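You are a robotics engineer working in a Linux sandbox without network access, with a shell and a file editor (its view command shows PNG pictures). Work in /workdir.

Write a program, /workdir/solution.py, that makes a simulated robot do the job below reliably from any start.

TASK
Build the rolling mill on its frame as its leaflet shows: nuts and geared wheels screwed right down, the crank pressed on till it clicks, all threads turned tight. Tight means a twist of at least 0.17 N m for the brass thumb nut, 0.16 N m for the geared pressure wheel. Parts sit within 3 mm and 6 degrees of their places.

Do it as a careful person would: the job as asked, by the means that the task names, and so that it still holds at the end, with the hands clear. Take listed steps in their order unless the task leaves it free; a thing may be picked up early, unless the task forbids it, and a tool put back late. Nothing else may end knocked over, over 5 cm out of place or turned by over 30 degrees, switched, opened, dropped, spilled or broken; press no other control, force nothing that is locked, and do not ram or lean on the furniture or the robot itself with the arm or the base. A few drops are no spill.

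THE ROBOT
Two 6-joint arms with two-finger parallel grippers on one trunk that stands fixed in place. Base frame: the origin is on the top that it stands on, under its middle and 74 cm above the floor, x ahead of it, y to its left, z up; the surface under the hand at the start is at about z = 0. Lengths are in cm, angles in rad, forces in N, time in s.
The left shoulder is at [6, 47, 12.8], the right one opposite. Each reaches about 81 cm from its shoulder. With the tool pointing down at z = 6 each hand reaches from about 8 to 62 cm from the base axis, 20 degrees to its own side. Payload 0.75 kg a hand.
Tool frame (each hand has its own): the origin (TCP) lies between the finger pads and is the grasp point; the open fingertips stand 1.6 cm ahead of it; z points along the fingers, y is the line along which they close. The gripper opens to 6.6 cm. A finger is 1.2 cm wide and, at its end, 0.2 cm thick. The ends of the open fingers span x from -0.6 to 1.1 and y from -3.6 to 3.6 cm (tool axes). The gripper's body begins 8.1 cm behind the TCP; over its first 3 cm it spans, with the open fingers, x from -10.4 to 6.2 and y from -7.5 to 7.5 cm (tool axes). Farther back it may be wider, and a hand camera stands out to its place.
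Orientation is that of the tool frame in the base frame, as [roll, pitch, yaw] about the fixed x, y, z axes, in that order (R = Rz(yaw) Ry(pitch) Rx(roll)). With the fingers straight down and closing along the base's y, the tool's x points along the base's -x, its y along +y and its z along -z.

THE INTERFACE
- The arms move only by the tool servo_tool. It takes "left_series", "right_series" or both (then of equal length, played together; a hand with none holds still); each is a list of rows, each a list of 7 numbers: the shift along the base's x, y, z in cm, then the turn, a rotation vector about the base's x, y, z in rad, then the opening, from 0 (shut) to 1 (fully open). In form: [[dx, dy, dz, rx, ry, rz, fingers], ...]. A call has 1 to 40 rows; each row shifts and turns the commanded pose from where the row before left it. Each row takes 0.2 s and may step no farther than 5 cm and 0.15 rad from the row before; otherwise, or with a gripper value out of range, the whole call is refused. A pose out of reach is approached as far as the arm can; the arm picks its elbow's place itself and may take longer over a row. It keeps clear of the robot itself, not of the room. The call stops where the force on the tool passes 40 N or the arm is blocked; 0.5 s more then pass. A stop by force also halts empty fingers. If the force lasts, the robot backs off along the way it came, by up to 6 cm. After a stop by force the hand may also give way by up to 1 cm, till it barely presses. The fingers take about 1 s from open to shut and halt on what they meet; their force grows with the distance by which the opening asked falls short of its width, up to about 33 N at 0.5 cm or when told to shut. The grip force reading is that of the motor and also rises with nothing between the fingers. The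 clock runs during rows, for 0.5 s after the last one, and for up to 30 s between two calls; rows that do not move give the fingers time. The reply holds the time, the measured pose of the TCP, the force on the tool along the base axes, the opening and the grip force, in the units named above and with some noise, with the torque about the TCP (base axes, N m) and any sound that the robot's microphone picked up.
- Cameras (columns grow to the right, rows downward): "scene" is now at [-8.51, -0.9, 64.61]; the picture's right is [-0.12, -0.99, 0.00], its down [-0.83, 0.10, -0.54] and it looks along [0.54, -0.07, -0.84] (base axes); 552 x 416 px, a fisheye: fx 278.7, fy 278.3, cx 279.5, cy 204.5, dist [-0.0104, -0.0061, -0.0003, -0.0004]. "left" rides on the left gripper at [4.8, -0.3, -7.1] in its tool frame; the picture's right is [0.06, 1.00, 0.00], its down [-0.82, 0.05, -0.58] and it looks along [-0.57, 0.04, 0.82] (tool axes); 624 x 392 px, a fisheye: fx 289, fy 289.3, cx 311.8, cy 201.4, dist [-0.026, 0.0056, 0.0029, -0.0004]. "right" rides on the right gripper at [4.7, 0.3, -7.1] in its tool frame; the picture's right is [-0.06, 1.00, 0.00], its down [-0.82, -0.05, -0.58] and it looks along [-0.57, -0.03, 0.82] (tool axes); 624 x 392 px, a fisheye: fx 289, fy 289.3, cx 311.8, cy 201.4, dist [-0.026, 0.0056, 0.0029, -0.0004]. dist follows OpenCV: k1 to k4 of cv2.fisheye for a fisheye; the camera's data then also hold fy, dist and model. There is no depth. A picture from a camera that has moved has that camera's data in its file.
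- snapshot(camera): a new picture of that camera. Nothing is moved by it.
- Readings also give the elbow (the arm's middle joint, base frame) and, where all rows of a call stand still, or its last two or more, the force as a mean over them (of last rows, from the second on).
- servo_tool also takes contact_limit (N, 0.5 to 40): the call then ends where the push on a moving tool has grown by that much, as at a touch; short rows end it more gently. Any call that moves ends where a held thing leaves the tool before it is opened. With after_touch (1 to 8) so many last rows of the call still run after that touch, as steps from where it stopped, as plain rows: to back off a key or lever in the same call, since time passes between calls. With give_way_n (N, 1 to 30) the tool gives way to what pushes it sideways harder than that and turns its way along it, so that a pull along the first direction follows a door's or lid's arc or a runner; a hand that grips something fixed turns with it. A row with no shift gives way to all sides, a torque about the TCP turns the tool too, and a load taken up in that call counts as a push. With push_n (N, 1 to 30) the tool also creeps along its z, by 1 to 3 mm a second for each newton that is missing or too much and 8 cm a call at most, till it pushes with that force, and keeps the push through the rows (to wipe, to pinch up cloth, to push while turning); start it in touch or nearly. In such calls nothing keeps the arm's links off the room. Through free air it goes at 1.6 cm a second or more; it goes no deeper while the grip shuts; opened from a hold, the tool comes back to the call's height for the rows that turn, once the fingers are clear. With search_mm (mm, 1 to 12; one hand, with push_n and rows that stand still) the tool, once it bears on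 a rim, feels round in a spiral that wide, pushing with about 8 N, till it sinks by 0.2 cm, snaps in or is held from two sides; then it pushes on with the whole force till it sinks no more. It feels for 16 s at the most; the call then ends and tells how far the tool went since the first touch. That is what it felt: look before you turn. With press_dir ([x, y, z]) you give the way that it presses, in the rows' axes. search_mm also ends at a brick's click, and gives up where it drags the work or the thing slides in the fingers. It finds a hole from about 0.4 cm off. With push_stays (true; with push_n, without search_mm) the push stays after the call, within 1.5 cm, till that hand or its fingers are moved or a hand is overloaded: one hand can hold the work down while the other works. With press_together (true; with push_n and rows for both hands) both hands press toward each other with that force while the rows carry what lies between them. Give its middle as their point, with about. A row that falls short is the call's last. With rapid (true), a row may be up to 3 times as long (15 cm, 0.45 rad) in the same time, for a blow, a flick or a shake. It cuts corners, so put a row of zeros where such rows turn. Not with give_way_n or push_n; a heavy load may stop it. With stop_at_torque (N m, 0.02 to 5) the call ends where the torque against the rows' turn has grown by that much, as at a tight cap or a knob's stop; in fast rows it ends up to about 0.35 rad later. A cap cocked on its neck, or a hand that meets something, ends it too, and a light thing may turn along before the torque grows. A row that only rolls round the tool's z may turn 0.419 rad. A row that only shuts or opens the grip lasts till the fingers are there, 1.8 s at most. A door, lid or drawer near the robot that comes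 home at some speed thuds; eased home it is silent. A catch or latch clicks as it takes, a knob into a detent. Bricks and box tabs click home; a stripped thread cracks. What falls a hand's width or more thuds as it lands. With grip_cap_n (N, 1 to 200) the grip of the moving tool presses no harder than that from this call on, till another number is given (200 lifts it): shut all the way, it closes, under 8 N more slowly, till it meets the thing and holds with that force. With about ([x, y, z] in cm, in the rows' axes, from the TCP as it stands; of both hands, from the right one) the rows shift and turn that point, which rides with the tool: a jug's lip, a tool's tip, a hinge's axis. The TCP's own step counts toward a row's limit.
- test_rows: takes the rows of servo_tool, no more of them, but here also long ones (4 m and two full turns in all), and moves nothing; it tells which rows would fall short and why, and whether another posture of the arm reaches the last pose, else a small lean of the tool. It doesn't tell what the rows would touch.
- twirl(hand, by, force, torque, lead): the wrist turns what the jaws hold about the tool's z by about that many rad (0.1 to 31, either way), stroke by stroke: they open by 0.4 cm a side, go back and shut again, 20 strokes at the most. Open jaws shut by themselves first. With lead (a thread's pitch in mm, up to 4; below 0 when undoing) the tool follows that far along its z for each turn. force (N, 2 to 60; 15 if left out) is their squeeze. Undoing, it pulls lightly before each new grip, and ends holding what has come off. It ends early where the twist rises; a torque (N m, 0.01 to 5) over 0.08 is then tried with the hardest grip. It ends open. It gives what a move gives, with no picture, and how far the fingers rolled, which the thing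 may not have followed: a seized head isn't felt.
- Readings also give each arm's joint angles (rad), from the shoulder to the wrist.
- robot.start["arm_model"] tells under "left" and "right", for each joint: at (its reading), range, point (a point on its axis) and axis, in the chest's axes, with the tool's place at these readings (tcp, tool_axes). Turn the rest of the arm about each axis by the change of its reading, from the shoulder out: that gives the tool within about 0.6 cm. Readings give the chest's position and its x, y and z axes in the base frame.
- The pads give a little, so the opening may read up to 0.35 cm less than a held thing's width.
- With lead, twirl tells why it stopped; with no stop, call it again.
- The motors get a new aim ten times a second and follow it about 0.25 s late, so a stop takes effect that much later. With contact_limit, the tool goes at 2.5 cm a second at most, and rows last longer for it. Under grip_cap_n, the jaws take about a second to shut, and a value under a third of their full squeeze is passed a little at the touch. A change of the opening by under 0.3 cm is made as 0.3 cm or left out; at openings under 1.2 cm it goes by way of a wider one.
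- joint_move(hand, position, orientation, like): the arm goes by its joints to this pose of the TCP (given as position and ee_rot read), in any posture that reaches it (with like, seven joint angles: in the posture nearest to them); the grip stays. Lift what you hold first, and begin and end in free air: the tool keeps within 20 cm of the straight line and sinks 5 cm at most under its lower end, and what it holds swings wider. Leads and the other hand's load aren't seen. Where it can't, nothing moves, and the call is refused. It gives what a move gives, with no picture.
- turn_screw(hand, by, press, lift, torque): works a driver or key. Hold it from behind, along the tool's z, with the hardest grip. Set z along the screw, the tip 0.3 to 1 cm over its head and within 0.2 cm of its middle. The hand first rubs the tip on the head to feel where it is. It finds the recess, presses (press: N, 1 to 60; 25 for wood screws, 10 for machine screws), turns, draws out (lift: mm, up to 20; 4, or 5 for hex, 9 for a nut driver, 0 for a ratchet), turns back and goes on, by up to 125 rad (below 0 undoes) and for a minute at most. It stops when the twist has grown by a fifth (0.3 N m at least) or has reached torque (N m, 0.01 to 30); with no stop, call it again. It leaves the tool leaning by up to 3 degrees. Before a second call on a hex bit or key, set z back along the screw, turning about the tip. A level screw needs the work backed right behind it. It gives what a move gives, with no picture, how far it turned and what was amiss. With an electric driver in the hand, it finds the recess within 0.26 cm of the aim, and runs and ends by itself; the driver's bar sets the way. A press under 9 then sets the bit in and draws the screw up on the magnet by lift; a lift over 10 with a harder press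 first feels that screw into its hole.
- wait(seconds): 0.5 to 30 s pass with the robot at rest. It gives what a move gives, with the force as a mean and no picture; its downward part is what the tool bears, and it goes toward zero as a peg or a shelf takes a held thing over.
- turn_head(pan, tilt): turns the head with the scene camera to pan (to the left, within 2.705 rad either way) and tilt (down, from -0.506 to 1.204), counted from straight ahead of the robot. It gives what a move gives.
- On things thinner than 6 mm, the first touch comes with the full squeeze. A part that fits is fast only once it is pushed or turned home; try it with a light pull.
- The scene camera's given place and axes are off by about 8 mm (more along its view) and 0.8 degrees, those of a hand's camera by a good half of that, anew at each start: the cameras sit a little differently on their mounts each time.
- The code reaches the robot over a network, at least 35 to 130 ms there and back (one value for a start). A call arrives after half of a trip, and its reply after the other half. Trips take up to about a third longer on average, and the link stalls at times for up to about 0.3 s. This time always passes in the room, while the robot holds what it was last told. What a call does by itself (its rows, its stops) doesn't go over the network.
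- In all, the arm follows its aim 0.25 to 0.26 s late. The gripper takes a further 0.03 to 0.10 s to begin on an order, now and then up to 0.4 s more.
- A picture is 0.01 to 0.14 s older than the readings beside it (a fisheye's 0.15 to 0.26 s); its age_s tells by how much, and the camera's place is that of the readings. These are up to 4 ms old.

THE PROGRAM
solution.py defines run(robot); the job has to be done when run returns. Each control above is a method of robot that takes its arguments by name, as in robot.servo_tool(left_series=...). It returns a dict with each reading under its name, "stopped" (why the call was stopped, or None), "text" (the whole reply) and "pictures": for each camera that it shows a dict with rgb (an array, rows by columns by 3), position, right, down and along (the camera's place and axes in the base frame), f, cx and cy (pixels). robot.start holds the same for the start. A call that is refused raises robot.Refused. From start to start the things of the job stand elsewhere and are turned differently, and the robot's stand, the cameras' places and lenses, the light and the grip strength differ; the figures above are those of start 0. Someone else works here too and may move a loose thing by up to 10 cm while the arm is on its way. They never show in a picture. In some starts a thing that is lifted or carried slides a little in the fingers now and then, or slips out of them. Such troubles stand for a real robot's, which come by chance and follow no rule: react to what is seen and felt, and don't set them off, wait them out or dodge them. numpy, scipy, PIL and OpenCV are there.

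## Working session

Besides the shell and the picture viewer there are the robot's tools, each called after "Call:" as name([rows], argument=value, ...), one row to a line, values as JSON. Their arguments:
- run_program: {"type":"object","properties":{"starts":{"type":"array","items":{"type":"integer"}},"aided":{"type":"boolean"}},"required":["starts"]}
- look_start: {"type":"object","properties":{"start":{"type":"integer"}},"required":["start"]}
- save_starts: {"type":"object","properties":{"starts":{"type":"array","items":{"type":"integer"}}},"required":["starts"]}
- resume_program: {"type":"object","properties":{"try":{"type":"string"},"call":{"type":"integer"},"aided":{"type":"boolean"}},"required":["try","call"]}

Start 0 reads:
time_s: 0.0
left_position: [26.62, 11.42, 28.84]
left_ee_rot: [3.123, -0.012, 3.136]
left_force: [0.2, -0.1, 0.0]
left_wrist_torque: [0.01, -0.03, -0.01]
left_gripper_width: 6.61
left_finger_force: 0.1
left_joint angles: [1.045, 0.234, 0.0, 1.059, 0.0, 1.871, 1.04]
left_elbow: [12.39, 35.99, 40.61]
right_position: [30.16, -18.38, 28.95]
right_ee_rot: [-3.128, -0.014, -3.138]
right_force: [0.2, 0.2, -0.7]
right_wrist_torque: [0.04, -0.01, 0.05]
right_gripper_width: 6.61
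right_finger_force: 0.2
right_joint angles: [0.869, 0.091, 0.0, 1.251, 0.002, 1.819, 0.864]
right_elbow: [11.59, -40.41, 42.1]
chest position: [-0.0, -0.02, 12.8]
chest axes: [[1.0, 0.0, 0.0], [0.0, 1.0, 0.0], [0.0, 0.0, 1.0]]
head pan, tilt: [-0.12, 0.998]
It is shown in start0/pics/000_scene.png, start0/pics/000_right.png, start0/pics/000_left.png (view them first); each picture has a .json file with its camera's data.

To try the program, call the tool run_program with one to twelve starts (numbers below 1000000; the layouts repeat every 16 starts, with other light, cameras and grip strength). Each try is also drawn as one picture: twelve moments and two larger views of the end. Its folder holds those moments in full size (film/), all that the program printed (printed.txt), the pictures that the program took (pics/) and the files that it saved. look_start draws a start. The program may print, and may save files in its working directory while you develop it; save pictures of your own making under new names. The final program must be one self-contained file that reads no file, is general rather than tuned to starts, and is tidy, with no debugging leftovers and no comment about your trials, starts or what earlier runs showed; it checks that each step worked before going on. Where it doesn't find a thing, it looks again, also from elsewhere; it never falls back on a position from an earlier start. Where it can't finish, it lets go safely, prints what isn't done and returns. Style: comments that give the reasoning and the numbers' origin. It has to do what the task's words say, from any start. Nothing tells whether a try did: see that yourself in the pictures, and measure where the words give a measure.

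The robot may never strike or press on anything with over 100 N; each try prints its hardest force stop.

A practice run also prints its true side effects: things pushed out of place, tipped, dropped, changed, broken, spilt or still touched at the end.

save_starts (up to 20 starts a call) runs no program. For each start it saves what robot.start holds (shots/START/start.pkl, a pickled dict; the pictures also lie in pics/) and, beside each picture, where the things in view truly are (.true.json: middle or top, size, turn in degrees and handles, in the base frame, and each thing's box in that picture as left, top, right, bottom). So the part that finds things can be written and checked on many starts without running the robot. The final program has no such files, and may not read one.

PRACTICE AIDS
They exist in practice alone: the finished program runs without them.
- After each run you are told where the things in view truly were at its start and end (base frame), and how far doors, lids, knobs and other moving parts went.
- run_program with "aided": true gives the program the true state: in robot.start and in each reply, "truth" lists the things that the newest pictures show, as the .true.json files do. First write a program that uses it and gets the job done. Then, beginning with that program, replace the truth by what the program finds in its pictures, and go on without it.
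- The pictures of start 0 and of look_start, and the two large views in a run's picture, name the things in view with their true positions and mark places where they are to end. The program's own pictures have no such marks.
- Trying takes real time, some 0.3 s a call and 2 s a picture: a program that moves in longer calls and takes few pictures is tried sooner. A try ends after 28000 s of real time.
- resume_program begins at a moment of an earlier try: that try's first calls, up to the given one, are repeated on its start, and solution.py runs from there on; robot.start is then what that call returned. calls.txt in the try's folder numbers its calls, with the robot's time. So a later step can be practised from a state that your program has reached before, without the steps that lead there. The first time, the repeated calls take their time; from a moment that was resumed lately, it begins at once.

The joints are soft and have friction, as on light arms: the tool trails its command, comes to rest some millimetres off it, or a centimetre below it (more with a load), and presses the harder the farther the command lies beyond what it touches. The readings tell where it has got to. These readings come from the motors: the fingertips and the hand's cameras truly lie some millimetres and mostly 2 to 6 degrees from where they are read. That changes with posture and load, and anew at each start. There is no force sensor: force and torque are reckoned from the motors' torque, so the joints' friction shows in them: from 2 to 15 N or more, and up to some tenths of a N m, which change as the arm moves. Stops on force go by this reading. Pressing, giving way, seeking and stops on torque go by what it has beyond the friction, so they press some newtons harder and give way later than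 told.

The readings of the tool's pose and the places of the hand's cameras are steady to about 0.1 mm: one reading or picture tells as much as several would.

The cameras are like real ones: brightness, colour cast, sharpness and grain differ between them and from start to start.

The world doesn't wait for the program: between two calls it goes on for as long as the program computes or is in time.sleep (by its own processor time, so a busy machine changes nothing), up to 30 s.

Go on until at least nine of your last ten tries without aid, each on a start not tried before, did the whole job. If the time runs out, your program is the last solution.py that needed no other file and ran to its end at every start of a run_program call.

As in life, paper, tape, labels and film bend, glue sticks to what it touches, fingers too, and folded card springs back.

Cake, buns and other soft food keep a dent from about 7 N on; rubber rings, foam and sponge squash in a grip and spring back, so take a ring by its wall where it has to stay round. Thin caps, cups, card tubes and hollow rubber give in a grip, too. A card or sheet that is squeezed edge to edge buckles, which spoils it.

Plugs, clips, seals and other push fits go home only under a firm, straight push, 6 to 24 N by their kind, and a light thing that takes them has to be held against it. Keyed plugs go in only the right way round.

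```bash
cd /workdir && ls -laR . | head -50 && cat start0/pics/*.json && nproc && free -g && python3 -V && pip list 2>/dev/null
```

```text
.:
total 16
drwxr-xr-x  4 agent agent 4096 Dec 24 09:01 .
drwxr-xr-x 22 root  root  4096 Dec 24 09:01 ..
drwxr-xr-x  2 agent agent 4096 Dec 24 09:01 pics
drwxr-xr-x  3 agent agent 4096 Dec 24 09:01 start0

./pics:
total 8
drwxr-xr-x 2 agent agent 4096 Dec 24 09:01 .
drwxr-xr-x 4 agent agent 4096 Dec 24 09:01 ..

./start0:
total 12
drwxr-xr-x 3 agent agent 4096 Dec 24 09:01 .
drwxr-xr-x 4 agent agent 4096 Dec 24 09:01 ..
drwxr-xr-x 2 agent agent 4096 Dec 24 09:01 pics

./start0/pics:
total 1040
drwxr-xr-x 2 agent agent   4096 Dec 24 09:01 .
drwxr-xr-x 3 agent agent   4096 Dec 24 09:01 ..
-rw-r--r-- 1 agent agent    269 Jan  1  1970 000_left.json
-rw-r--r-- 1 agent agent 320223 Jan  1  1970 000_left.png
-rw-r--r-- 1 agent agent    273 Jan  1  1970 000_right.json
-rw-r--r-- 1 agent agent 349018 Jan  1  1970 000_right.png
-rw-r--r-- 1 agent agent    274 Jan  1  1970 000_scene.json
-rw-r--r-- 1 agent agent 365604 Jan  1  1970 000_scene.png
{"position": [21.98, 10.98, 36.0], "right": [-0.0537, 0.9983, 0.021], "down": [0.8233, 0.0324, 0.5667], "along": [0.5651, 0.0477, -0.8236], "f": 289.0, "cx": 311.8, "cy": 201.4, "fy": 289.3, "dist": [-0.026, 0.0056, 0.0029, -0.0004], "model": "fisheye", "age_s": 0.239}{"position": [25.53, -18.01, 36.19], "right": [0.0572, 0.9982, -0.0146], "down": [0.8243, -0.039, 0.5648], "along": [0.5632, -0.0442, -0.8251], "f": 289.0, "cx": 311.8, "cy": 201.4, "fy": 289.3, "dist": [-0.026, 0.0056, 0.0029, -0.0004], "model": "fisheye", "age_s": 0.185}{"position": [-8.51, -0.9, 64.61], "right": [-0.1202, -0.9927, 0.0], "down": [-0.8346, 0.1011, -0.5415], "along": [0.5375, -0.0651, -0.8407], "f": 278.7, "cx": 279.5, "cy":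 204.5, "fy": 278.3, "dist": [-0.0104, -0.0061, -0.0003, -0.0004], "model": "fisheye", "age_s": 0.238}2
               total        used        free      shared  buff/cache   available
Mem:               3           0           3           0           0           3
Swap:              0           0           0
Python 3.13.15
```

View /workdir/start0/pics/000_scene.png

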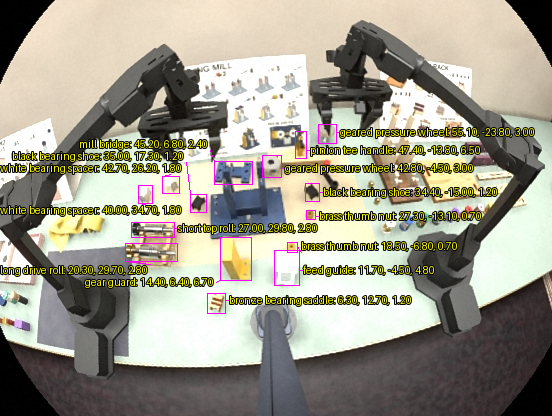

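View /workdir/start0/pics/000_right.png

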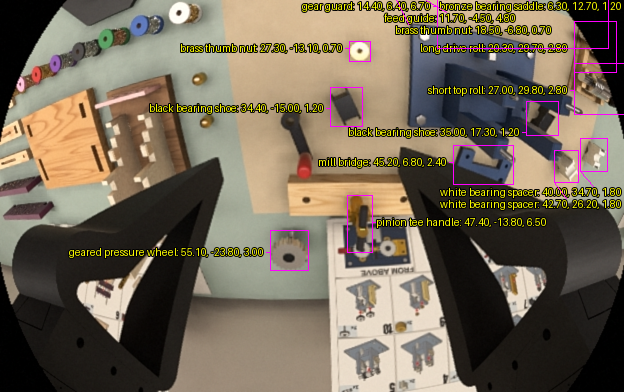

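View /workdir/start0/pics/000_left.png

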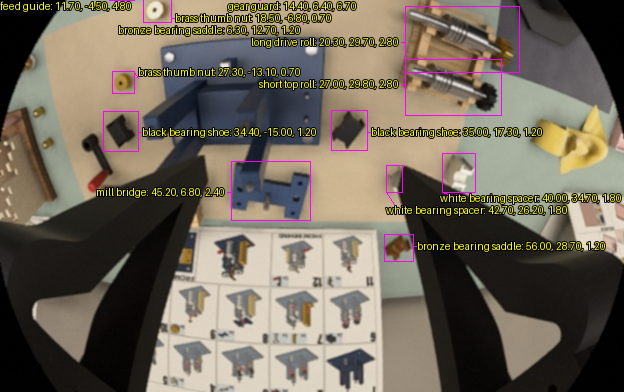

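Call:
save_starts(starts=[0,1,2,3,4,5,6,7,8,9,10,11,12,13,14,15])

```text
shots/0: start.pkl, pics/000_scene.true.json, pics/000_right.true.json, pics/000_left.true.json
shots/1: start.pkl, pics/000_scene.true.json, pics/000_right.true.json, pics/000_left.true.json
shots/2: start.pkl, pics/000_scene.true.json, pics/000_right.true.json, pics/000_left.true.json
shots/3: start.pkl, pics/000_scene.true.json, pics/000_right.true.json, pics/000_left.true.json
shots/4: start.pkl, pics/000_scene.true.json, pics/000_right.true.json, pics/000_left.true.json
shots/5: start.pkl, pics/000_scene.true.json, pics/000_right.true.json, pics/000_left.true.json
shots/6: start.pkl, pics/000_scene.true.json, pics/000_right.true.json, pics/000_left.true.json
shots/7: start.pkl, pics/000_scene.true.json, pics/000_right.true.json, pics/000_left.true.json
shots/8: start.pkl, pics/000_scene.true.json, pics/000_right.true.json, pics/000_left.true.json
shots/9: start.pkl, pics/000_scene.true.json, pics/000_right.true.json, pics/000_left.true.json
shots/10: start.pkl, pics/000_scene.true.json, pics/000_right.true.json, pics/000_left.true.json
shots/11: start.pkl, pics/000_scene.true.json, pics/000_right.true.json, pics/000_left.true.json
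shots/12: start.pkl, pics/000_scene.true.json, pics/000_right.true.json, pics/000_left.true.json
shots/13: start.pkl, pics/000_scene.true.json, pics/000_right.true.json, pics/000_left.true.json
shots/14: start.pkl, pics/000_scene.true.json, pics/000_right.true.json, pics/000_left.true.json
shots/15: start.pkl, pics/000_scene.true.json, pics/000_right.true.json, pics/000_left.true.json
```

Call:
look_start(start=1)

```text
time_s: 0.0
left_position: [31.03, 17.08, 28.9]
left_ee_rot: [3.126, -0.014, 3.14]
left_force: [0.7, -0.4, 0.3]
left_wrist_torque: [0.01, 0.0, -0.01]
left_gripper_width: 6.59
left_finger_force: 0.0
left_joint angles: [0.874, 0.148, 0.0, 1.176, 0.002, 1.838, 0.871]
left_elbow: [12.58, 39.1, 41.6]
right_position: [27.18, -9.67, 28.85]
right_ee_rot: [-3.122, -0.012, -3.133]
right_force: [-0.9, -0.9, 0.7]
right_wrist_torque: [0.0, -0.01, -0.02]
right_gripper_width: 6.59
right_finger_force: 0.0
right_joint angles: [1.054, 0.311, 0.0, 0.946, 0.002, 1.908, 1.045]
right_elbow: [13.29, -34.11, 39.5]
chest position: [-0.01, -0.0, 12.81]
chest axes: [[1.0, 0.0, 0.0], [0.0, 1.0, 0.0], [0.0, 0.0, 1.0]]
head pan, tilt: [0.017, 1.201]
pictures: runs/002_start1/pics/000_scene.png, runs/002_start1/pics/000_right.png, runs/002_start1/pics/000_left.png
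```

View /workdir/runs/002_start1/pics/000_scene.png

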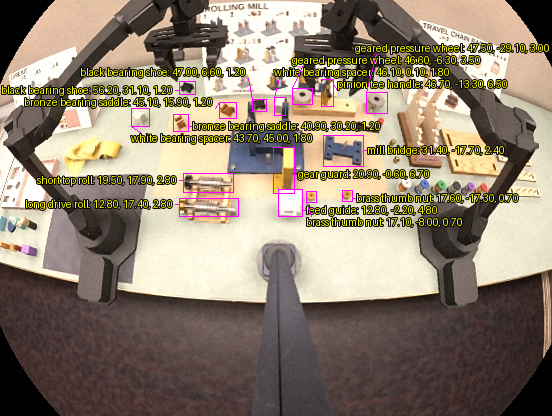

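View /workdir/pics/a.png

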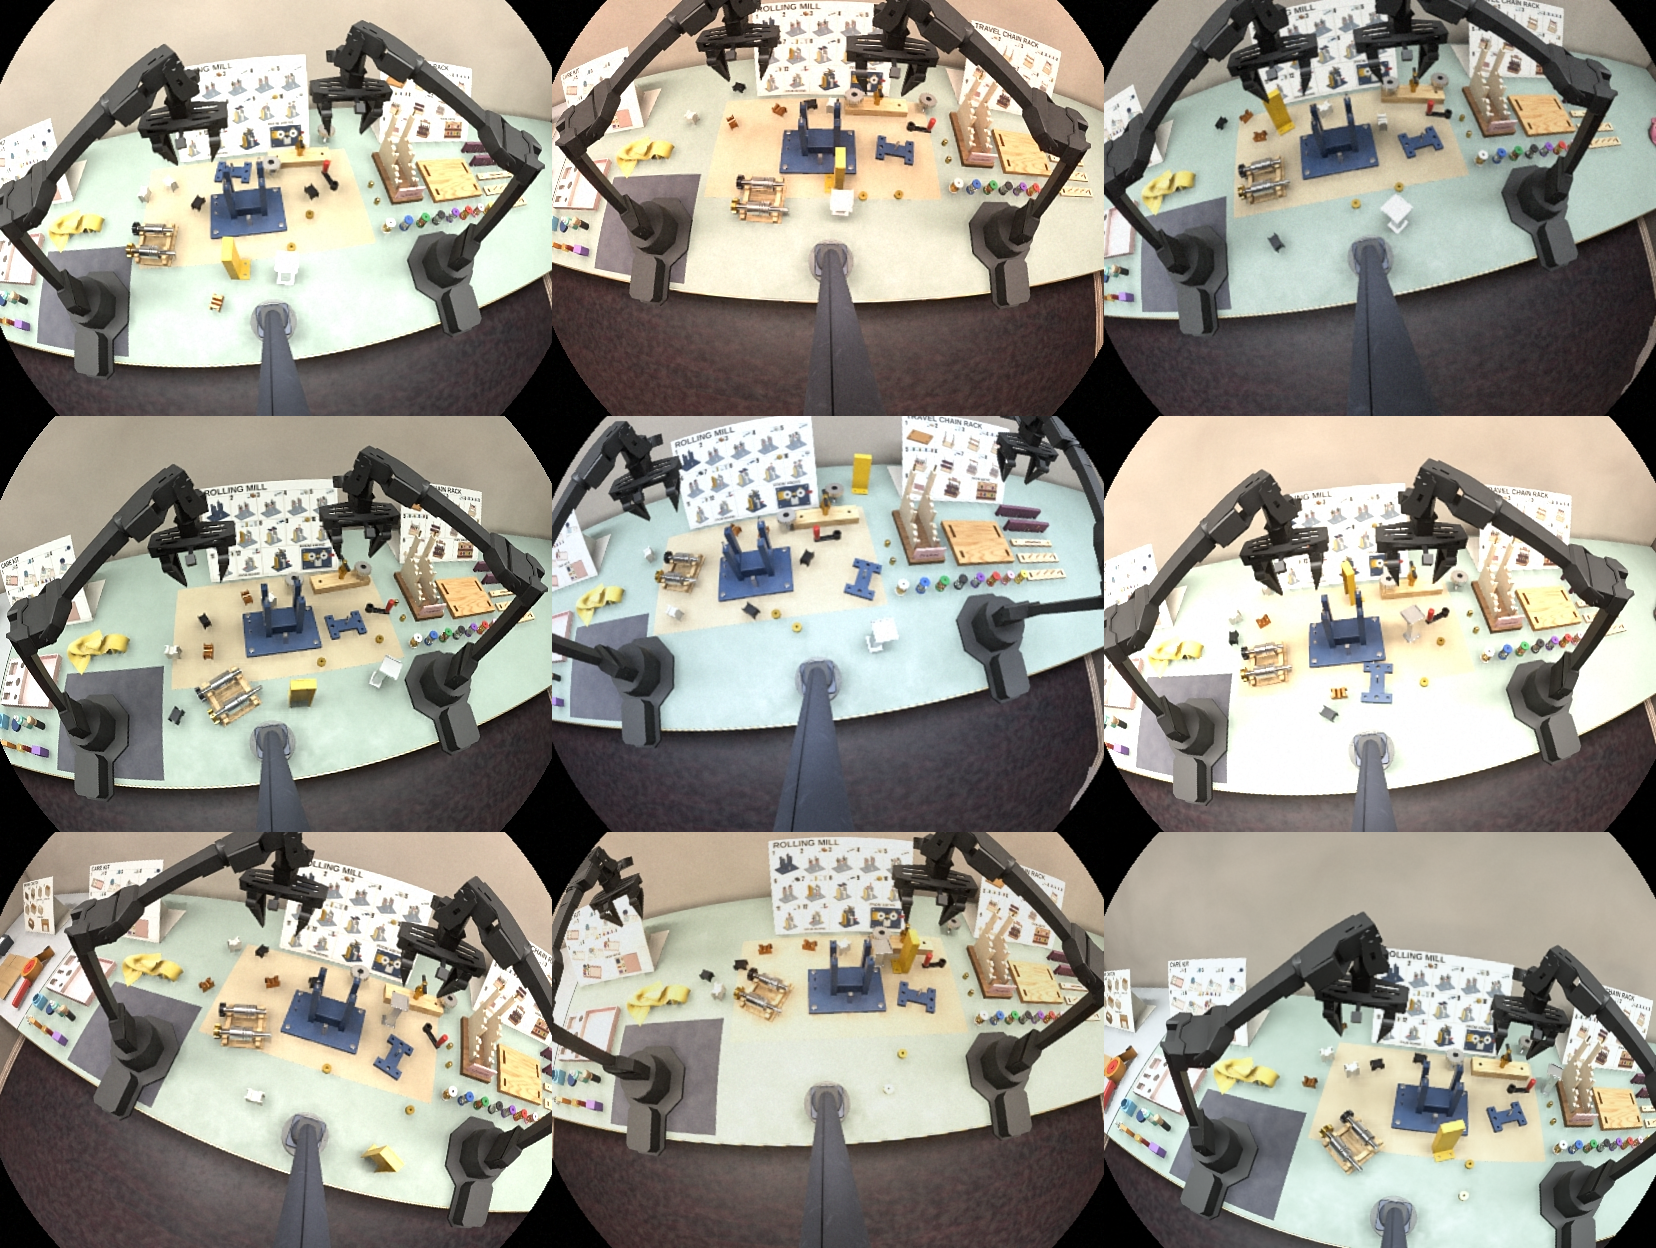

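```bash
cd /workdir && cat > dev/base0.py <<'E'
import numpy as np, cv2, pickle, json, time
from scipy.spatial.transform import Rotation as Rot
DOWN=np.diag([-1.,1,-1])
def Rz(a): return Rot.from_euler('z',a,degrees=True).as_matrix()
def Ry(a): return Rot.from_euler('y',a,degrees=True).as_matrix()
def Rx(a): return Rot.from_euler('x',a,degrees=True).as_matrix()
class B:
    def __init__(s,robot):
        s.r=robot; s.last=robot.start; s.g={'left':1.,'right':1.}; s.n=0
    def pose(s,h):
        return np.array(s.last[h+'_position']),Rot.from_euler('xyz',s.last[h+'_ee_rot']).as_matrix()
    def move(s,h,p,R,g=None,step=3,**kw):
        p0,R0=s.pose(h); d=np.array(p)-p0; w=Rot.from_matrix(R@R0.T).as_rotvec()
        if g is not None: s.g[h]=g
        n=int(max(1,np.ceil(np.linalg.norm(d)/step),np.ceil(np.linalg.norm(w)/0.13)))
        rows=[[*(d/n),*(w/n),s.g[h]]]*n
        s.last=s.r.servo_tool(**{h+'_series':[list(map(float,r)) for r in rows]},**kw)
        p1,R1=s.pose(h)
        print('move',h,np.round(p,2),'err',np.round(p1-p,2),np.round(np.degrees(Rot.from_matrix(R1@R.T).as_rotvec()),2),s.last['stopped'],s.last[h+'_force'],s.last['time_s'],list(s.last['pictures']))
        return s.last
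    def snap(s,c,name):
        r=s.r.snapshot(camera=c); pickle.dump(r,open(f'{name}.pkl','wb'))
        cv2.imwrite(f'{name}.png',r['pictures'][c]['rgb'][::-1,::-1,::-1] if c!='scene' else r['pictures'][c]['rgb'][:,:,::-1])
        return r
E
cat dev/base0.py > solution.py; cat >> solution.py <<'E'
def run(robot):
    b=B(robot)
    print([a for a in dir(robot) if not a.startswith('_')])
    print(robot.start.get('truth'))
    r=b.move('right',[25,-35,28],DOWN)
    print(r['text']); print({k:v for k,v in r.items() if k not in('pictures','text')})
    for i in range(3):
        r=robot.servo_tool(right_series=[[0,0,0,0,0,0,1]]); print(r['right_position'],r['right_ee_rot'],r['right_force'],r['time_s'])
    b.last=r
    k=0
    for y in (20,6,-8):
        for x,z in ((40,24),(44,14)):
            b.move('left',[x,y,z],Ry(-25)@DOWN); r=b.snap('left',f'leaf{k}'); k+=1
        b.move('left',[40,y,24],Ry(-25)@DOWN)
    print(r['text'])
    b.move('left',[25,35,28],DOWN)
    r=robot.turn_head(pan=0.05,tilt=0.9); print(r['text'],list(r['pictures']))
    b.snap('scene','scene1')
E
```

```text
(no output)
```

Call:
run_program(starts=[0], aided=true)

```text
start 0: the program ran to its end; ended at 21 s after 22 calls; force stops 0; side effects: none; picture: runs/003_start0/film.png
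truly, at the start (base frame, cm): bronze bearing saddle middle [6.3, 12.7, 1.2], turned -110.0 degrees; bronze bearing saddle middle [56.0, 28.7, 1.2], turned -128.0 degrees; long drive roll middle [20.3, 29.7, 2.8], turned -8.0 degrees; white bearing spacer middle [40.0, 34.7, 1.8], turned 79.0 degrees; white bearing spacer middle [42.7, 26.2, 1.8], turned 136.0 degrees; short top roll middle [27.0, 29.8, 2.8], turned -8.0 degrees; black bearing shoe middle [34.4, -15.0, 1.2], turned 113.0 degrees; black bearing shoe middle [35.0, 17.3, 1.2], turned -120.0 degrees; mill bridge middle [45.2, 6.8, 2.4], turned 79.0 degrees; pinion tee handle middle [47.4, -13.8, 6.5], turned 88.0 degrees; gear guard middle [14.4, 6.4, 6.7], turned 83.0 degrees; feed guide middle [11.7, -4.5, 4.8], turned -103.0 degrees; brass thumb nut middle [27.3, -13.1, 0.7], turned -122.0 degrees; geared pressure wheel middle [42.8, -4.5, 3.0], turned -173.0 degrees; brass thumb nut middle [18.5, -6.8, 0.7], turned 69.0 degrees; geared pressure wheel middle [55.1, -23.8, 3.0], turned 93.0 degrees
truly, at the end (base frame, cm): bronze bearing saddle middle [6.3, 12.7, 1.2], turned -110.0 degrees; bronze bearing saddle middle [56.0, 28.7, 1.2], turned -128.0 degrees; long drive roll middle [20.3, 29.7, 2.8], turned -8.0 degrees; white bearing spacer middle [40.0, 34.7, 1.8], turned 79.0 degrees; white bearing spacer middle [42.7, 26.2, 1.8], turned 136.0 degrees; short top roll middle [27.0, 29.8, 2.8], turned -8.0 degrees; black bearing shoe middle [34.4, -15.0, 1.2], turned 113.0 degrees; black bearing shoe middle [35.0, 17.3, 1.2], turned -120.0 degrees; mill bridge middle [45.2, 6.8, 2.4], turned 79.0 degrees; pinion tee handle middle [47.4, -13.8, 6.5], turned 88.0 degrees; gear guard middle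 [14.4, 6.4, 6.7], turned 83.0 degrees; feed guide middle [11.7, -4.5, 4.8], turned -103.0 degrees; brass thumb nut middle [27.3, -13.1, 0.7], turned -122.0 degrees; geared pressure wheel middle [42.8, -4.5, 3.0], turned -173.0 degrees; brass thumb nut middle [18.5, -6.8, 0.7], turned 69.0 degrees; geared pressure wheel middle [55.1, -23.8, 3.0], turned 93.0 degrees
: [4.8, 5.1, 9.6], 'yaw': -103.0, 'tilt': 0, 'foot_top_z': [0.0, 9.6]}, {'name': 'brass thumb nut', 'centre': [27.3, -13.1, 0.7], 'size': [2.3, 2.3, 1.4], 'yaw': -122.0, 'tilt': 0, 'foot_top_z': [0.0, 1.4]}, {'name': 'geared pressure wheel', 'centre': [42.8, -4.5, 3.0], 'size': [5.3, 5.3, 6.0], 'yaw': -173.0, 'tilt': 0, 'foot_top_z': [0.0, 6.0]}, {'name': 'brass thumb nut', 'centre': [18.5, -6.8, 0.7], 'size': [2.3, 2.3, 1.4], 'yaw': 69.0, 'tilt': 0, 'foot_top_z': [0.0, 1.4]}, {'name': 'geared pressure wheel', 'centre': [55.1, -23.8, 3.0], 'size': [5.3, 5.3, 6.0], 'yaw': 93.0, 'tilt': 0, 'foot_top_z': [0.0, 6.0]}]}
[24.95, -34.89, 28.28] [3.136, 0.002, -3.138] [1.6, 1.5, 2.3] 2.5
[24.94, -34.89, 28.27] [3.138, 0.002, -3.138] [2.1, 2.6, 2.0] 3.3
[24.94, -34.9, 28.27] [3.138, 0.002, -3.138] [1.7, 0.7, 1.4] 4.0
move left [40 20 24] err [-0.14 -0.35 -0.32] [ 0.04  1.11 -0.48] None [3.5, -5.2, 2.1] 5.8 []
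move left [44 20 14] err [-0.19  0.35  0.94] [-0.81 -0.9  -0.59] None [1.4, -0.3, 1.3] 7.2 []
move left [40 20 24] err [ 0.23  0.14 -1.54] [1.44 0.88 0.75] None [0.6, 1.1, -4.0] 8.6 []
move left [40  6 24] err [-0.24  0.05  0.62] [-0.45 -0.72 -0.7 ] None [-3.4, 6.2, -3.1] 10.2 []
move left [44  6 14] err [-0.03 -0.08  0.69] [-0.65 -0.33  0.19] None [1.4, 0.0, 1.5] 11.6 []
move left [40  6 24] err [ 0.38  0.04 -1.99] [1.65 1.23 0.95] None [0.7, 0.9, -2.6] 13.1 []
move left [40 -8 24] err [0.09 8.7  0.01] [ 0.19 -0.21  0.29] None [-2.2, 3.8, -1.1] 14.2 []
move left [44 -8 14] err [-3.77  8.31  9.38] [ 0.08 -0.1  -0.05] None [-1.5, 1.8, 0.6] 15.0 []
move left [40 -8 24] err [ 0.34  8.14 -0.87] [-0.08 -0.21 -0.13] None [1.3, -1.4, 0.8] 15.9 []
taken
move left [25 35 28] err [-0.15 -0.08  0.94] [-0.72 -0.29  0.49] None [2.2, -1.7, 2.2] 19.3 []
time_s: 20.4
left_position: [24.84, 34.93, 28.92]
left_ee_rot: [-3.129, 0.005, -3.133]
left_force: [2.5, -2.9, 0.6]
left_wrist_torque: [-0.04, -0.03, 0.05]
left_gripper_width: 6.61
left_finger_force: 0.1
left_joint angles: [0.564, -0.431, 0.0, 1.789, 0.009, 1.775, 0.572]
left_elbow: [-0.0, 50.81, 42.52]
right_position: [24.88, -34.99, 28.21]
right_ee_rot: [3.138, 0.0, -3.138]
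right_force: [1.0, 0.8, 0.5]
right_wrist_torque: [-0.01, 0.01, -0.06]
right_gripper_width: 6.61
right_finger_force: 0.1
right_joint angles: [0.564, -0.431, 0.0, 1.813, 0.003, 1.758, 0.56]
right_elbow: [0.01, -50.81, 42.5]
chest position: [-0.0, -0.02, 12.8]
chest axes: [[1.0, 0.0, 0.0], [0.0, 1.0, 0.0], [0.0, 0.0, 1.0]]
head pan, tilt: [0.049, 0.901] []
```

```bash
cd /workdir/runs/003_start0 && ls -R . | head -70; cut -c1-600 printed.txt | head -30; cat calls.txt | cut -c1-200 | head; python3 -c "
import cv2,numpy as np,glob
ims=[cv2.imread(glob.glob(f'**/leaf{s}.png',recursive=True)[0]) for s in range(6)]
cv2.imwrite('/workdir/pics/a.png',np.vstack([np.hstack(ims[i*2:i*2+2]) for i in range(3)]))"
```

```text
.:
calls.txt
film
film.png
leaf0.pkl
leaf0.png
leaf1.pkl
leaf1.png
leaf2.pkl
leaf2.png
leaf3.pkl
leaf3.png
leaf4.pkl
leaf4.png
leaf5.pkl
leaf5.png
pics
printed.txt
scene1.pkl
scene1.png
solution.py

./film:
00_0s.png
01_0s.png
02_6s.png
03_6s.png
04_12s.png
05_12s.png
06_19s.png
07_19s.png
08_20s.png
09_20s.png
10_21s.png
11_21s.png

./pics:
000_left.json
000_left.png
000_right.json
000_right.png
000_scene.json
000_scene.png
007_left.json
007_left.png
009_left.json
009_left.png
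012_left.json
012_left.png
015_left.json
015_left.png
018_left.json
018_left.png
020_left.json
020_left.png
025_scene.json
025_scene.png
['Refused', 'start']
[{'name': 'bronze bearing saddle', 'centre': [6.3, 12.7, 1.2], 'size': [2.3, 4.0, 2.3], 'yaw': -110.0, 'tilt': 0, 'foot_top_z': [0.0, 2.3]}, {'name': 'bronze bearing saddle', 'centre': [56.0, 28.7, 1.2], 'size': [2.3, 4.0, 2.3], 'yaw': -128.0, 'tilt': 0, 'foot_top_z': [0.0, 2.3]}, {'name': 'long drive roll', 'centre': [20.3, 29.7, 2.8], 'size': [3.5, 3.5, 14.3], 'yaw': -8.0, 'tilt': 90, 'foot_top_z': [0.9, 4.7]}, {'name': 'white bearing spacer', 'centre': [40.0, 34.7, 1.8], 'size': [2.3, 4.0, 3.6], 'yaw': 79.0, 'tilt': 0, 'foot_top_z': [0.0, 3.7]}, {'name': 'white bearing spacer', 'centre': [4
move right [ 25 -35  28] err [-0.01  0.2   0.27] [ 0.32 -0.17  0.09] None [2.1, 2.1, 3.0] 1.8 []
time_s: 1.8
left_position: [26.67, 11.41, 28.83]
left_ee_rot: [3.122, -0.009, 3.138]
left_force: [1.3, -2.0, 1.7]
left_wrist_torque: [0.01, 0.06, 0.0]
left_gripper_width: 6.61
left_finger_force: 0.0
left_joint angles: [1.045, 0.234, 0.0, 1.061, -0.002, 1.869, 1.04]
left_elbow: [12.39, 35.99, 40.61]
right_position: [24.99, -34.8, 28.27]
right_ee_rot: [3.136, 0.003, -3.14]
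right_force: [2.1, 2.1, 3.0]
right_wrist_torque: [-0.01, -0.03, -0.04]
right_gripper_width: 6.61
right_finger_force: 0.1
right_joint angles: [0.569, -0.426, 0.0, 1.806, 0.003, 1.756, 0.565]
right_elbow: [0.09, -50.8, 42.6]
right joints allow a turn about the tool's z of: [2.443, -3.491]
chest position: [-0.0, -0.02, 12.8]
chest axes: [[1.0, 0.0, 0.0], [0.0, 1.0, 0.0], [0.0, 0.0, 1.0]]
head pan, tilt: [-0.12, 0.998]
{'stopped': None, 'time_s': 1.8, 'left_position': [26.67, 11.41, 28.83], 'left_ee_rot': [3.122, -0.009, 3.138], 'left_force': [1.3, -2.0, 1.7], 'left_wrist_torque': [0.01, 0.06, 0.0], 'left_gripper_width': 6.61, 'left_finger_force': 0.0, 'left_joint angles': [1.045, 0.234, 0.0, 1.061, -0.002, 1.869, 1.04], 'left_elbow': [12.39, 35.99, 40.61], 'right_position': [24.99, -34.8, 28.27], 'right_ee_rot': [3.136, 0.003, -3.14], 'right_force': [2.1, 2.1, 3.0], 'right_wrist_torque': [-0.01, -0.03, -0.04], 'right_gripper_width': 6.61, 'right_finger_force': 0.1, 'right_joint angles': [0.569, -0.426, 0.0,
[24.95, -34.89, 28.28] [3.136, 0.002, -3.138] [1.6, 1.5, 2.3] 2.5
[24.94, -34.89, 28.27] [3.138, 0.002, -3.138] [2.1, 2.6, 2.0] 3.3
[24.94, -34.9, 28.27] [3.138, 0.002, -3.138] [1.7, 0.7, 1.4] 4.0
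move left [40 20 24] err [-0.14 -0.35 -0.32] [ 0.04  1.11 -0.48] None [3.5, -5.2, 2.1] 5.8 []
move left [44 20 14] err [-0.19  0.35  0.94] [-0.81 -0.9  -0.59] None [1.4, -0.3, 1.3] 7.2 []
1 1.8 s servo_tool
2 2.5 s servo_tool
3 3.3 s servo_tool
4 4.0 s servo_tool
5 5.8 s servo_tool
6 5.8 s snapshot
7 7.2 s servo_tool
8 7.3 s snapshot
9 8.6 s servo_tool
10 10.2 s servo_tool
```

View /workdir/pics/a.png

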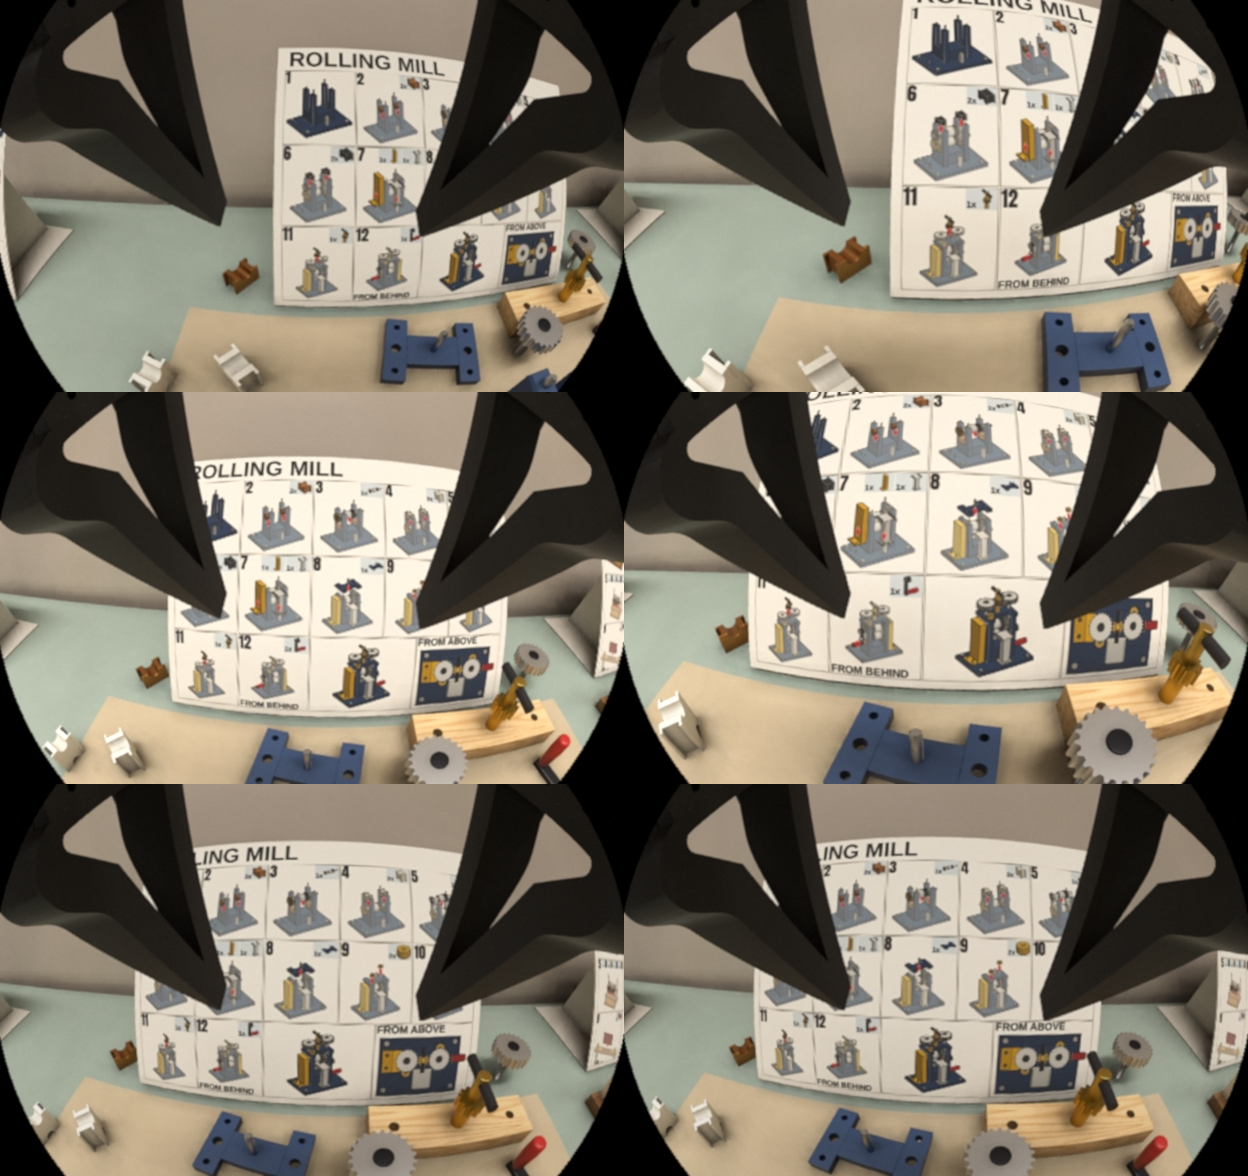

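View /workdir/runs/003_start0/film.png

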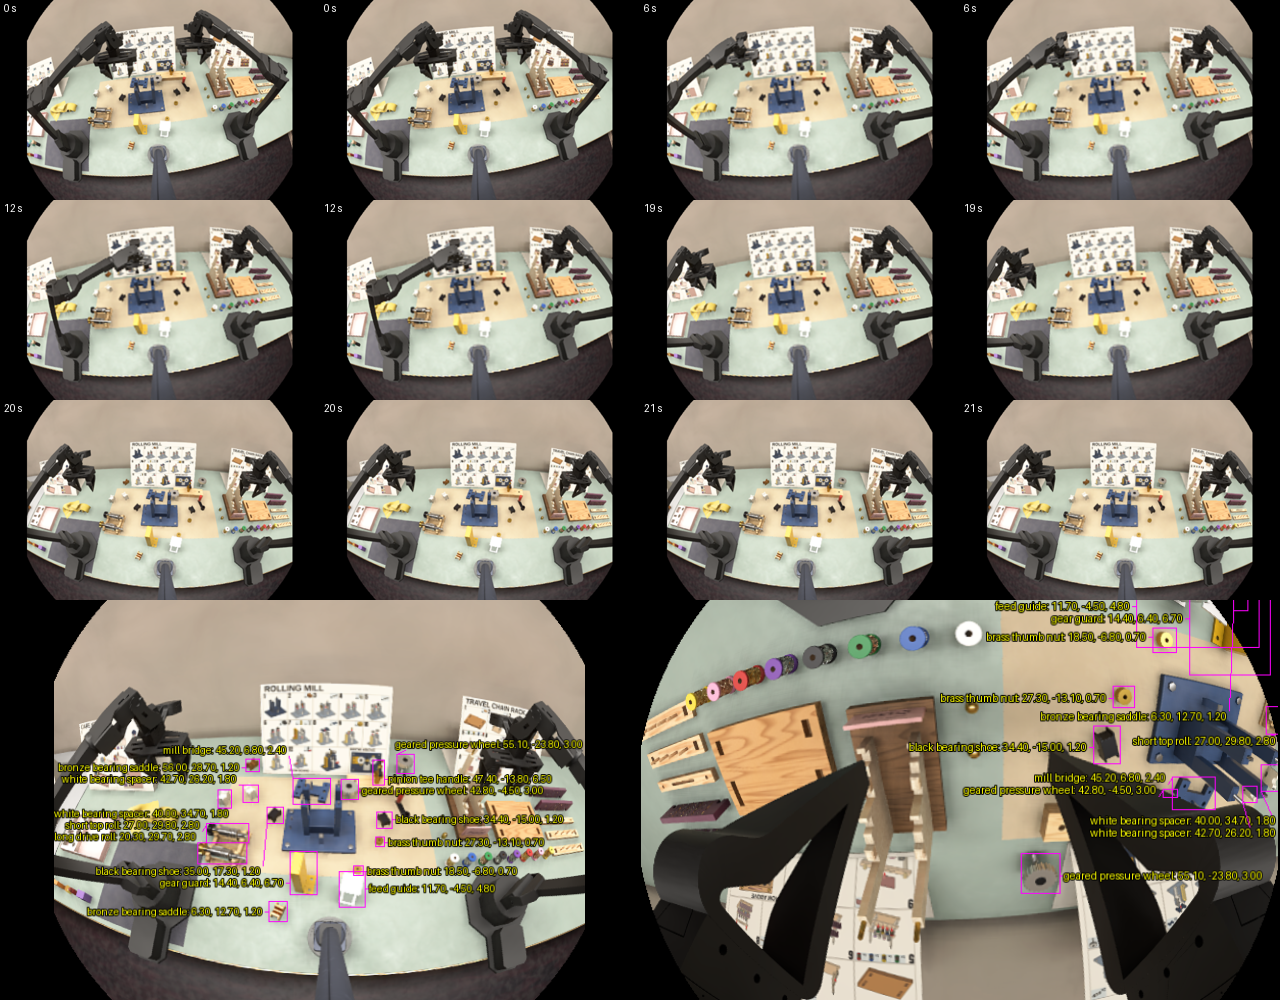

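```bash
cd /workdir && cat > dev/kin0.py <<'E'
import pickle,numpy as np
from scipy.spatial.transform import Rotation as Rot
for s in range(0,16,3):
    d=pickle.load(open(f'/workdir/shots/{s}/start.pkl','rb'))
    for h in('left','right'):
        m=d['arm_model'][h]
        P=np.array(m['point']);A=np.array(m['axis']);t=np.array(m['tcp']);R=np.array(m['tool_axes']).T
        for i in range(7):
            if i==2: continue
            Q=Rot.from_rotvec(-A[i]/np.linalg.norm(A[i])*m['at'][i]).as_matrix()
            t=Q@(t-P[i])+P[i];R=Q@R
            for j in range(i+1,7):
                P[j]=Q@(P[j]-P[i])+P[i];A[j]=Q@A[j]
        if s==0: print(h,P.round(2),A.round(3),t.round(2),R.round(3),sep='\n')
        else: print(s,h,P[1],t.round(2),d['chest position'])
for s in range(16):
    d=pickle.load(open(f'/workdir/shots/{s}/start.pkl','rb'))
    for h in('left','right'):
        p=d['pictures'][h];R=Rot.from_euler('xyz',d[h+'_ee_rot']).as_matrix()
        print(s,h,d[h+'_position'],(R.T@(p['position']-d[h+'_position'])).round(2),(R.T@p['along']).round(3),(R.T@p['right']).round(3),p['f'],p['cx'],p['cy'],p['dist'],p['rgb'].shape)
    p=d['pictures']['scene'];print('   ',p['position'],p['f'],p['cx'],p['rgb'].shape,d['head pan, tilt'])
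E
python3 dev/kin0.py
```

```text
left
[[ 6.   47.   -4.8 ]
 [ 6.   47.    0.  ]
 [ 6.   47.    0.  ]
 [11.95 47.   30.  ]
 [11.95 47.   50.01]
 [11.94 47.   60.01]
 [11.94 47.   70.49]]
[[ 0.  0. -1.]
 [-0.  1.  0.]
 [ 0.  0.  0.]
 [-0.  1.  0.]
 [ 0. -0. -1.]
 [-0.  1.  0.]
 [ 0.  0. -1.]]
[11.93 47.   79.98]
[[ 1.     0.001 -0.001]
 [-0.001  1.     0.   ]
 [ 0.001  0.     1.   ]]
right
[[  6.   -47.    -4.8 ]
 [  6.   -47.     0.  ]
 [  6.   -47.     0.  ]
 [ 11.96 -47.    30.  ]
 [ 11.96 -47.    50.  ]
 [ 11.96 -47.    60.  ]
 [ 11.95 -47.    70.47]]
[[ 0.  0.  1.]
 [-0.  1.  0.]
 [ 0.  0.  0.]
 [-0.  1.  0.]
 [-0. -0.  1.]
 [-0.  1.  0.]
 [-0.  0.  1.]]
[ 11.95 -47.01  79.98]
[[ 1.    -0.001 -0.001]
 [ 0.001  1.     0.   ]
 [ 0.001  0.     1.   ]]
3 left [ 6. 47.  0.] [11.95 46.99 79.98] [0.0, -0.01, 12.79]
3 right [ 6.0000000e+00 -4.7000000e+01 -8.8817842e-16] [ 11.95 -47.    79.97] [0.0, -0.01, 12.79]
6 left [ 6.0000000e+00  4.7000000e+01 -8.8817842e-16] [11.95 46.99 79.98] [-0.01, -0.01, 12.82]
6 right [ 6.0000000e+00 -4.7000000e+01 -8.8817842e-16] [ 11.94 -47.    79.98] [-0.01, -0.01, 12.82]
9 left [ 6.0000000e+00  4.7000000e+01 -8.8817842e-16] [11.95 47.01 79.98] [-0.02, -0.01, 12.81]
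9 right [ 6.0000000e+00 -4.7000000e+01 -8.8817842e-16] [ 11.94 -47.    79.98] [-0.02, -0.01, 12.81]
12 left [ 6. 47.  0.] [11.97 47.   79.98] [-0.0, 0.01, 12.8]
12 right [  6. -47.   0.] [ 11.95 -47.    79.97] [-0.0, 0.01, 12.8]
15 left [ 6. 47.  0.] [11.95 47.   79.99] [-0.0, -0.0, 12.79]
15 right [  6. -47.   0.] [ 11.95 -47.01  79.98] [-0.0, -0.0, 12.79]
0 left [26.62, 11.42, 28.84] [ 4.72 -0.33 -7.11] [-0.575  0.036  0.818] [ 0.06   0.998 -0.002] 289.0 311.8 201.4 [-0.026   0.0056  0.0029 -0.0004] (392, 624, 3)
0 right [30.16, -18.38, 28.95] [ 4.73  0.29 -7.18] [-0.575 -0.035  0.818] [-0.061  0.998  0.   ] 289.0 311.8 201.4 [-0.026   0.0056  0.0029 -0.0004] (392, 624, 3)
    [-8.51 -0.9  64.61] 278.7 279.5 (416, 552, 3) [-0.12, 0.998]
1 left [31.03, 17.08, 28.9] [ 4.72 -0.36 -7.12] [-0.574  0.035  0.818] [ 0.06   0.998 -0.001] 289.0 311.8 201.4 [-0.026   0.0056  0.0029 -0.0004] (392, 624, 3)
1 right [27.18, -9.67, 28.85] [ 4.77  0.29 -7.17] [-0.574 -0.032  0.818] [-0.059  0.998 -0.002] 289.0 311.8 201.4 [-0.026   0.0056  0.0029 -0.0004] (392, 624, 3)
    [-10.03   0.11  63.24] 278.7 279.5 (416, 552, 3) [0.017, 1.201]
2 left [27.2, 9.8, 28.83] [ 4.79 -0.21 -7.14] [-0.573  0.034  0.819] [0.06  0.998 0.001] 289.0 311.8 201.4 [-0.026   0.0056  0.0029 -0.0004] (392, 624, 3)
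2 right [26.65, -11.06, 28.87] [ 4.75  0.31 -7.18] [-0.574 -0.035  0.818] [-0.059  0.998  0.001] 289.0 311.8 201.4 [-0.026   0.0056  0.0029 -0.0004] (392, 624, 3)
    [-10.14  -1.17  63.24] 278.7 279.5 (416, 552, 3) [-0.197, 1.201]
3 left [27.43, 9.21, 28.8] [ 4.78 -0.23 -7.14] [-0.575  0.036  0.818] [0.062 0.998 0.   ] 289.0 311.8 201.4 [-0.026   0.0056  0.0029 -0.0004] (392, 624, 3)
3 right [28.87, -20.44, 29.02] [ 4.73  0.28 -7.17] [-0.575 -0.035  0.817] [-0.059  0.998  0.001] 289.0 311.8 201.4 [-0.026   0.0056  0.0029 -0.0004] (392, 624, 3)
    [-8.39 -1.18 64.78] 278.7 279.5 (416, 552, 3) [-0.154, 0.976]
4 left [31.76, 27.33, 28.96] [ 4.72 -0.34 -7.11] [-0.574  0.034  0.818] [0.06  0.998 0.   ] 289.0 311.8 201.4 [-0.026   0.0056  0.0029 -0.0004] (392, 624, 3)
4 right [30.02, -47.06, 32.38] [ 4.76  0.25 -7.18] [-0.573 -0.034  0.819] [-0.058  0.998  0.001] 289.0 311.8 201.4 [-0.026   0.0056  0.0029 -0.0004] (392, 624, 3)
    [-10.09  -0.84  63.24] 278.7 279.5 (416, 552, 3) [-0.141, 1.201]
5 left [27.16, 9.85, 28.83] [ 4.82 -0.25 -7.13] [-0.574  0.034  0.818] [ 0.059  0.998 -0.   ] 289.0 311.8 201.4 [-0.026   0.0056  0.0029 -0.0004] (392, 624, 3)
5 right [26.12, -12.24, 28.87] [ 4.73  0.3  -7.19] [-0.574 -0.035  0.818] [-0.061  0.998 -0.   ] 289.0 311.8 201.4 [-0.026   0.0056  0.0029 -0.0004] (392, 624, 3)
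    [-8.34 -1.05 64.81] 278.7 279.5 (416, 552, 3) [-0.136, 0.972]
6 left [31.21, 16.62, 28.88] [ 4.73 -0.24 -7.13] [-0.574  0.034  0.818] [0.059 0.998 0.001] 289.0 311.8 201.4 [-0.026   0.0056  0.0029 -0.0004] (392, 624, 3)
6 right [26.3, -11.87, 28.87] [ 4.73  0.29 -7.15] [-0.574 -0.035  0.818] [-0.061  0.998 -0.   ] 289.0 311.8 201.4 [-0.026   0.0056  0.0029 -0.0004] (392, 624, 3)
    [-9.58  2.26 63.9 ] 278.7 279.5 (416, 552, 3) [0.339, 1.098]
7 left [39.63, 47.05, 28.39] [ 4.76 -0.23 -7.12] [-0.574  0.034  0.818] [ 0.059  0.998 -0.   ] 289.0 311.8 201.4 [-0.026   0.0056  0.0029 -0.0004] (392, 624, 3)
7 right [29.28, -19.83, 28.97] [ 4.72  0.3  -7.18] [-0.574 -0.036  0.818] [-0.061  0.998  0.   ] 289.0 311.8 201.4 [-0.026   0.0056  0.0029 -0.0004] (392, 624, 3)
    [-10.04  -0.24  63.25] 278.7 279.5 (416, 552, 3) [-0.04, 1.201]
8 left [26.94, 10.52, 31.0] [ 4.8  -0.33 -7.15] [-0.573  0.034  0.819] [0.06  0.998 0.001] 289.0 311.8 201.4 [-0.026   0.0056  0.0029 -0.0004] (392, 624, 3)
8 right [29.83, -19.12, 28.95] [ 4.77  0.3  -7.17] [-0.574 -0.034  0.818] [-0.059  0.998 -0.   ] 289.0 311.8 201.4 [-0.026   0.0056  0.0029 -0.0004] (392, 624, 3)
    [-7.29  1.33 66.26] 278.7 279.5 (416, 552, 3) [0.152, 0.798]
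9 left [26.35, 12.0, 28.87] [ 4.71 -0.35 -7.13] [-0.575  0.034  0.818] [ 0.059  0.998 -0.   ] 289.0 311.8 201.4 [-0.026   0.0056  0.0029 -0.0004] (392, 624, 3)
9 right [26.82, -10.6, 28.83] [ 4.79  0.28 -7.15] [-0.574 -0.035  0.818] [-0.06   0.998  0.001] 289.0 311.8 201.4 [-0.026   0.0056  0.0029 -0.0004] (392, 624, 3)
    [-8.03  2.35 65.52] 278.7 279.5 (416, 552, 3) [0.286, 0.883]
10 left [29.51, 19.53, 28.94] [ 4.75 -0.26 -7.12] [-0.574  0.035  0.818] [ 0.061  0.998 -0.   ] 289.0 311.8 201.4 [-0.026   0.0056  0.0029 -0.0004] (392, 624, 3)
10 right [30.05, -47.01, 32.4] [ 4.74  0.32 -7.17] [-0.575 -0.034  0.817] [-0.058  0.998  0.   ] 289.0 311.8 201.4 [-0.026   0.0056  0.0029 -0.0004] (392, 624, 3)
    [-8.67  3.95 65.56] 278.7 279.5 (416, 552, 3) [0.494, 0.88]
11 left [29.01, 20.33, 28.9] [ 4.8  -0.28 -7.15] [-0.575  0.032  0.817] [0.059 0.998 0.002] 289.0 311.8 201.4 [-0.026   0.0056  0.0029 -0.0004] (392, 624, 3)
11 right [28.26, -5.41, 28.82] [ 4.75  0.33 -7.18] [-0.575 -0.037  0.817] [-0.061  0.998  0.002] 289.0 311.8 201.4 [-0.026   0.0056  0.0029 -0.0004] (392, 624, 3)
    [-10.34   1.91  63.24] 278.7 279.5 (416, 552, 3) [0.325, 1.201]
12 left [39.62, 47.14, 28.32] [ 4.78 -0.32 -7.12] [-0.575  0.035  0.817] [ 0.058  0.998 -0.002] 289.0 311.8 201.4 [-0.026   0.0056  0.0029 -0.0004] (392, 624, 3)
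12 right [30.55, -28.6, 29.01] [ 4.76  0.3  -7.18] [-0.575 -0.034  0.817] [-0.062  0.998 -0.002] 289.0 311.8 201.4 [-0.026   0.0056  0.0029 -0.0004] (392, 624, 3)
    [-10.32   1.85  63.24] 278.7 279.5 (416, 552, 3) [0.314, 1.201]
13 left [30.72, 17.71, 28.92] [ 4.81 -0.32 -7.13] [-0.574  0.034  0.818] [0.059 0.998 0.   ] 289.0 311.8 201.4 [-0.026   0.0056  0.0029 -0.0004] (392, 624, 3)
13 right [27.7, -8.0, 28.82] [ 4.76  0.31 -7.21] [-0.574 -0.036  0.818] [-0.061  0.998  0.001] 289.0 311.8 201.4 [-0.026   0.0056  0.0029 -0.0004] (392, 624, 3)
    [-10.22   1.48  63.24] 278.7 279.5 (416, 552, 3) [0.251, 1.201]
14 left [29.7, 40.72, 36.54] [ 4.8  -0.3  -7.15] [-0.573  0.036  0.819] [ 0.061  0.998 -0.   ] 289.0 311.8 201.4 [-0.026   0.0056  0.0029 -0.0004] (392, 624, 3)
14 right [30.05, -47.02, 32.44] [ 4.76  0.32 -7.15] [-0.574 -0.035  0.818] [-0.06   0.998  0.001] 289.0 311.8 201.4 [-0.026   0.0056  0.0029 -0.0004] (392, 624, 3)
    [-9.82  0.96 63.46] 278.7 279.5 (416, 552, 3) [0.155, 1.164]
15 left [25.89, 13.09, 31.13] [ 4.79 -0.28 -7.13] [-0.573  0.036  0.819] [ 0.06   0.998 -0.001] 289.0 311.8 201.4 [-0.026   0.0056  0.0029 -0.0004] (392, 624, 3)
15 right [27.0, -10.03, 28.81] [ 4.76  0.33 -7.19] [-0.574 -0.034  0.818] [-0.061  0.998 -0.001] 289.0 311.8 201.4 [-0.026   0.0056  0.0029 -0.0004] (392, 624, 3)
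    [-9.5   2.17 63.94] 278.7 279.5 (416, 552, 3) [0.321, 1.091]
```

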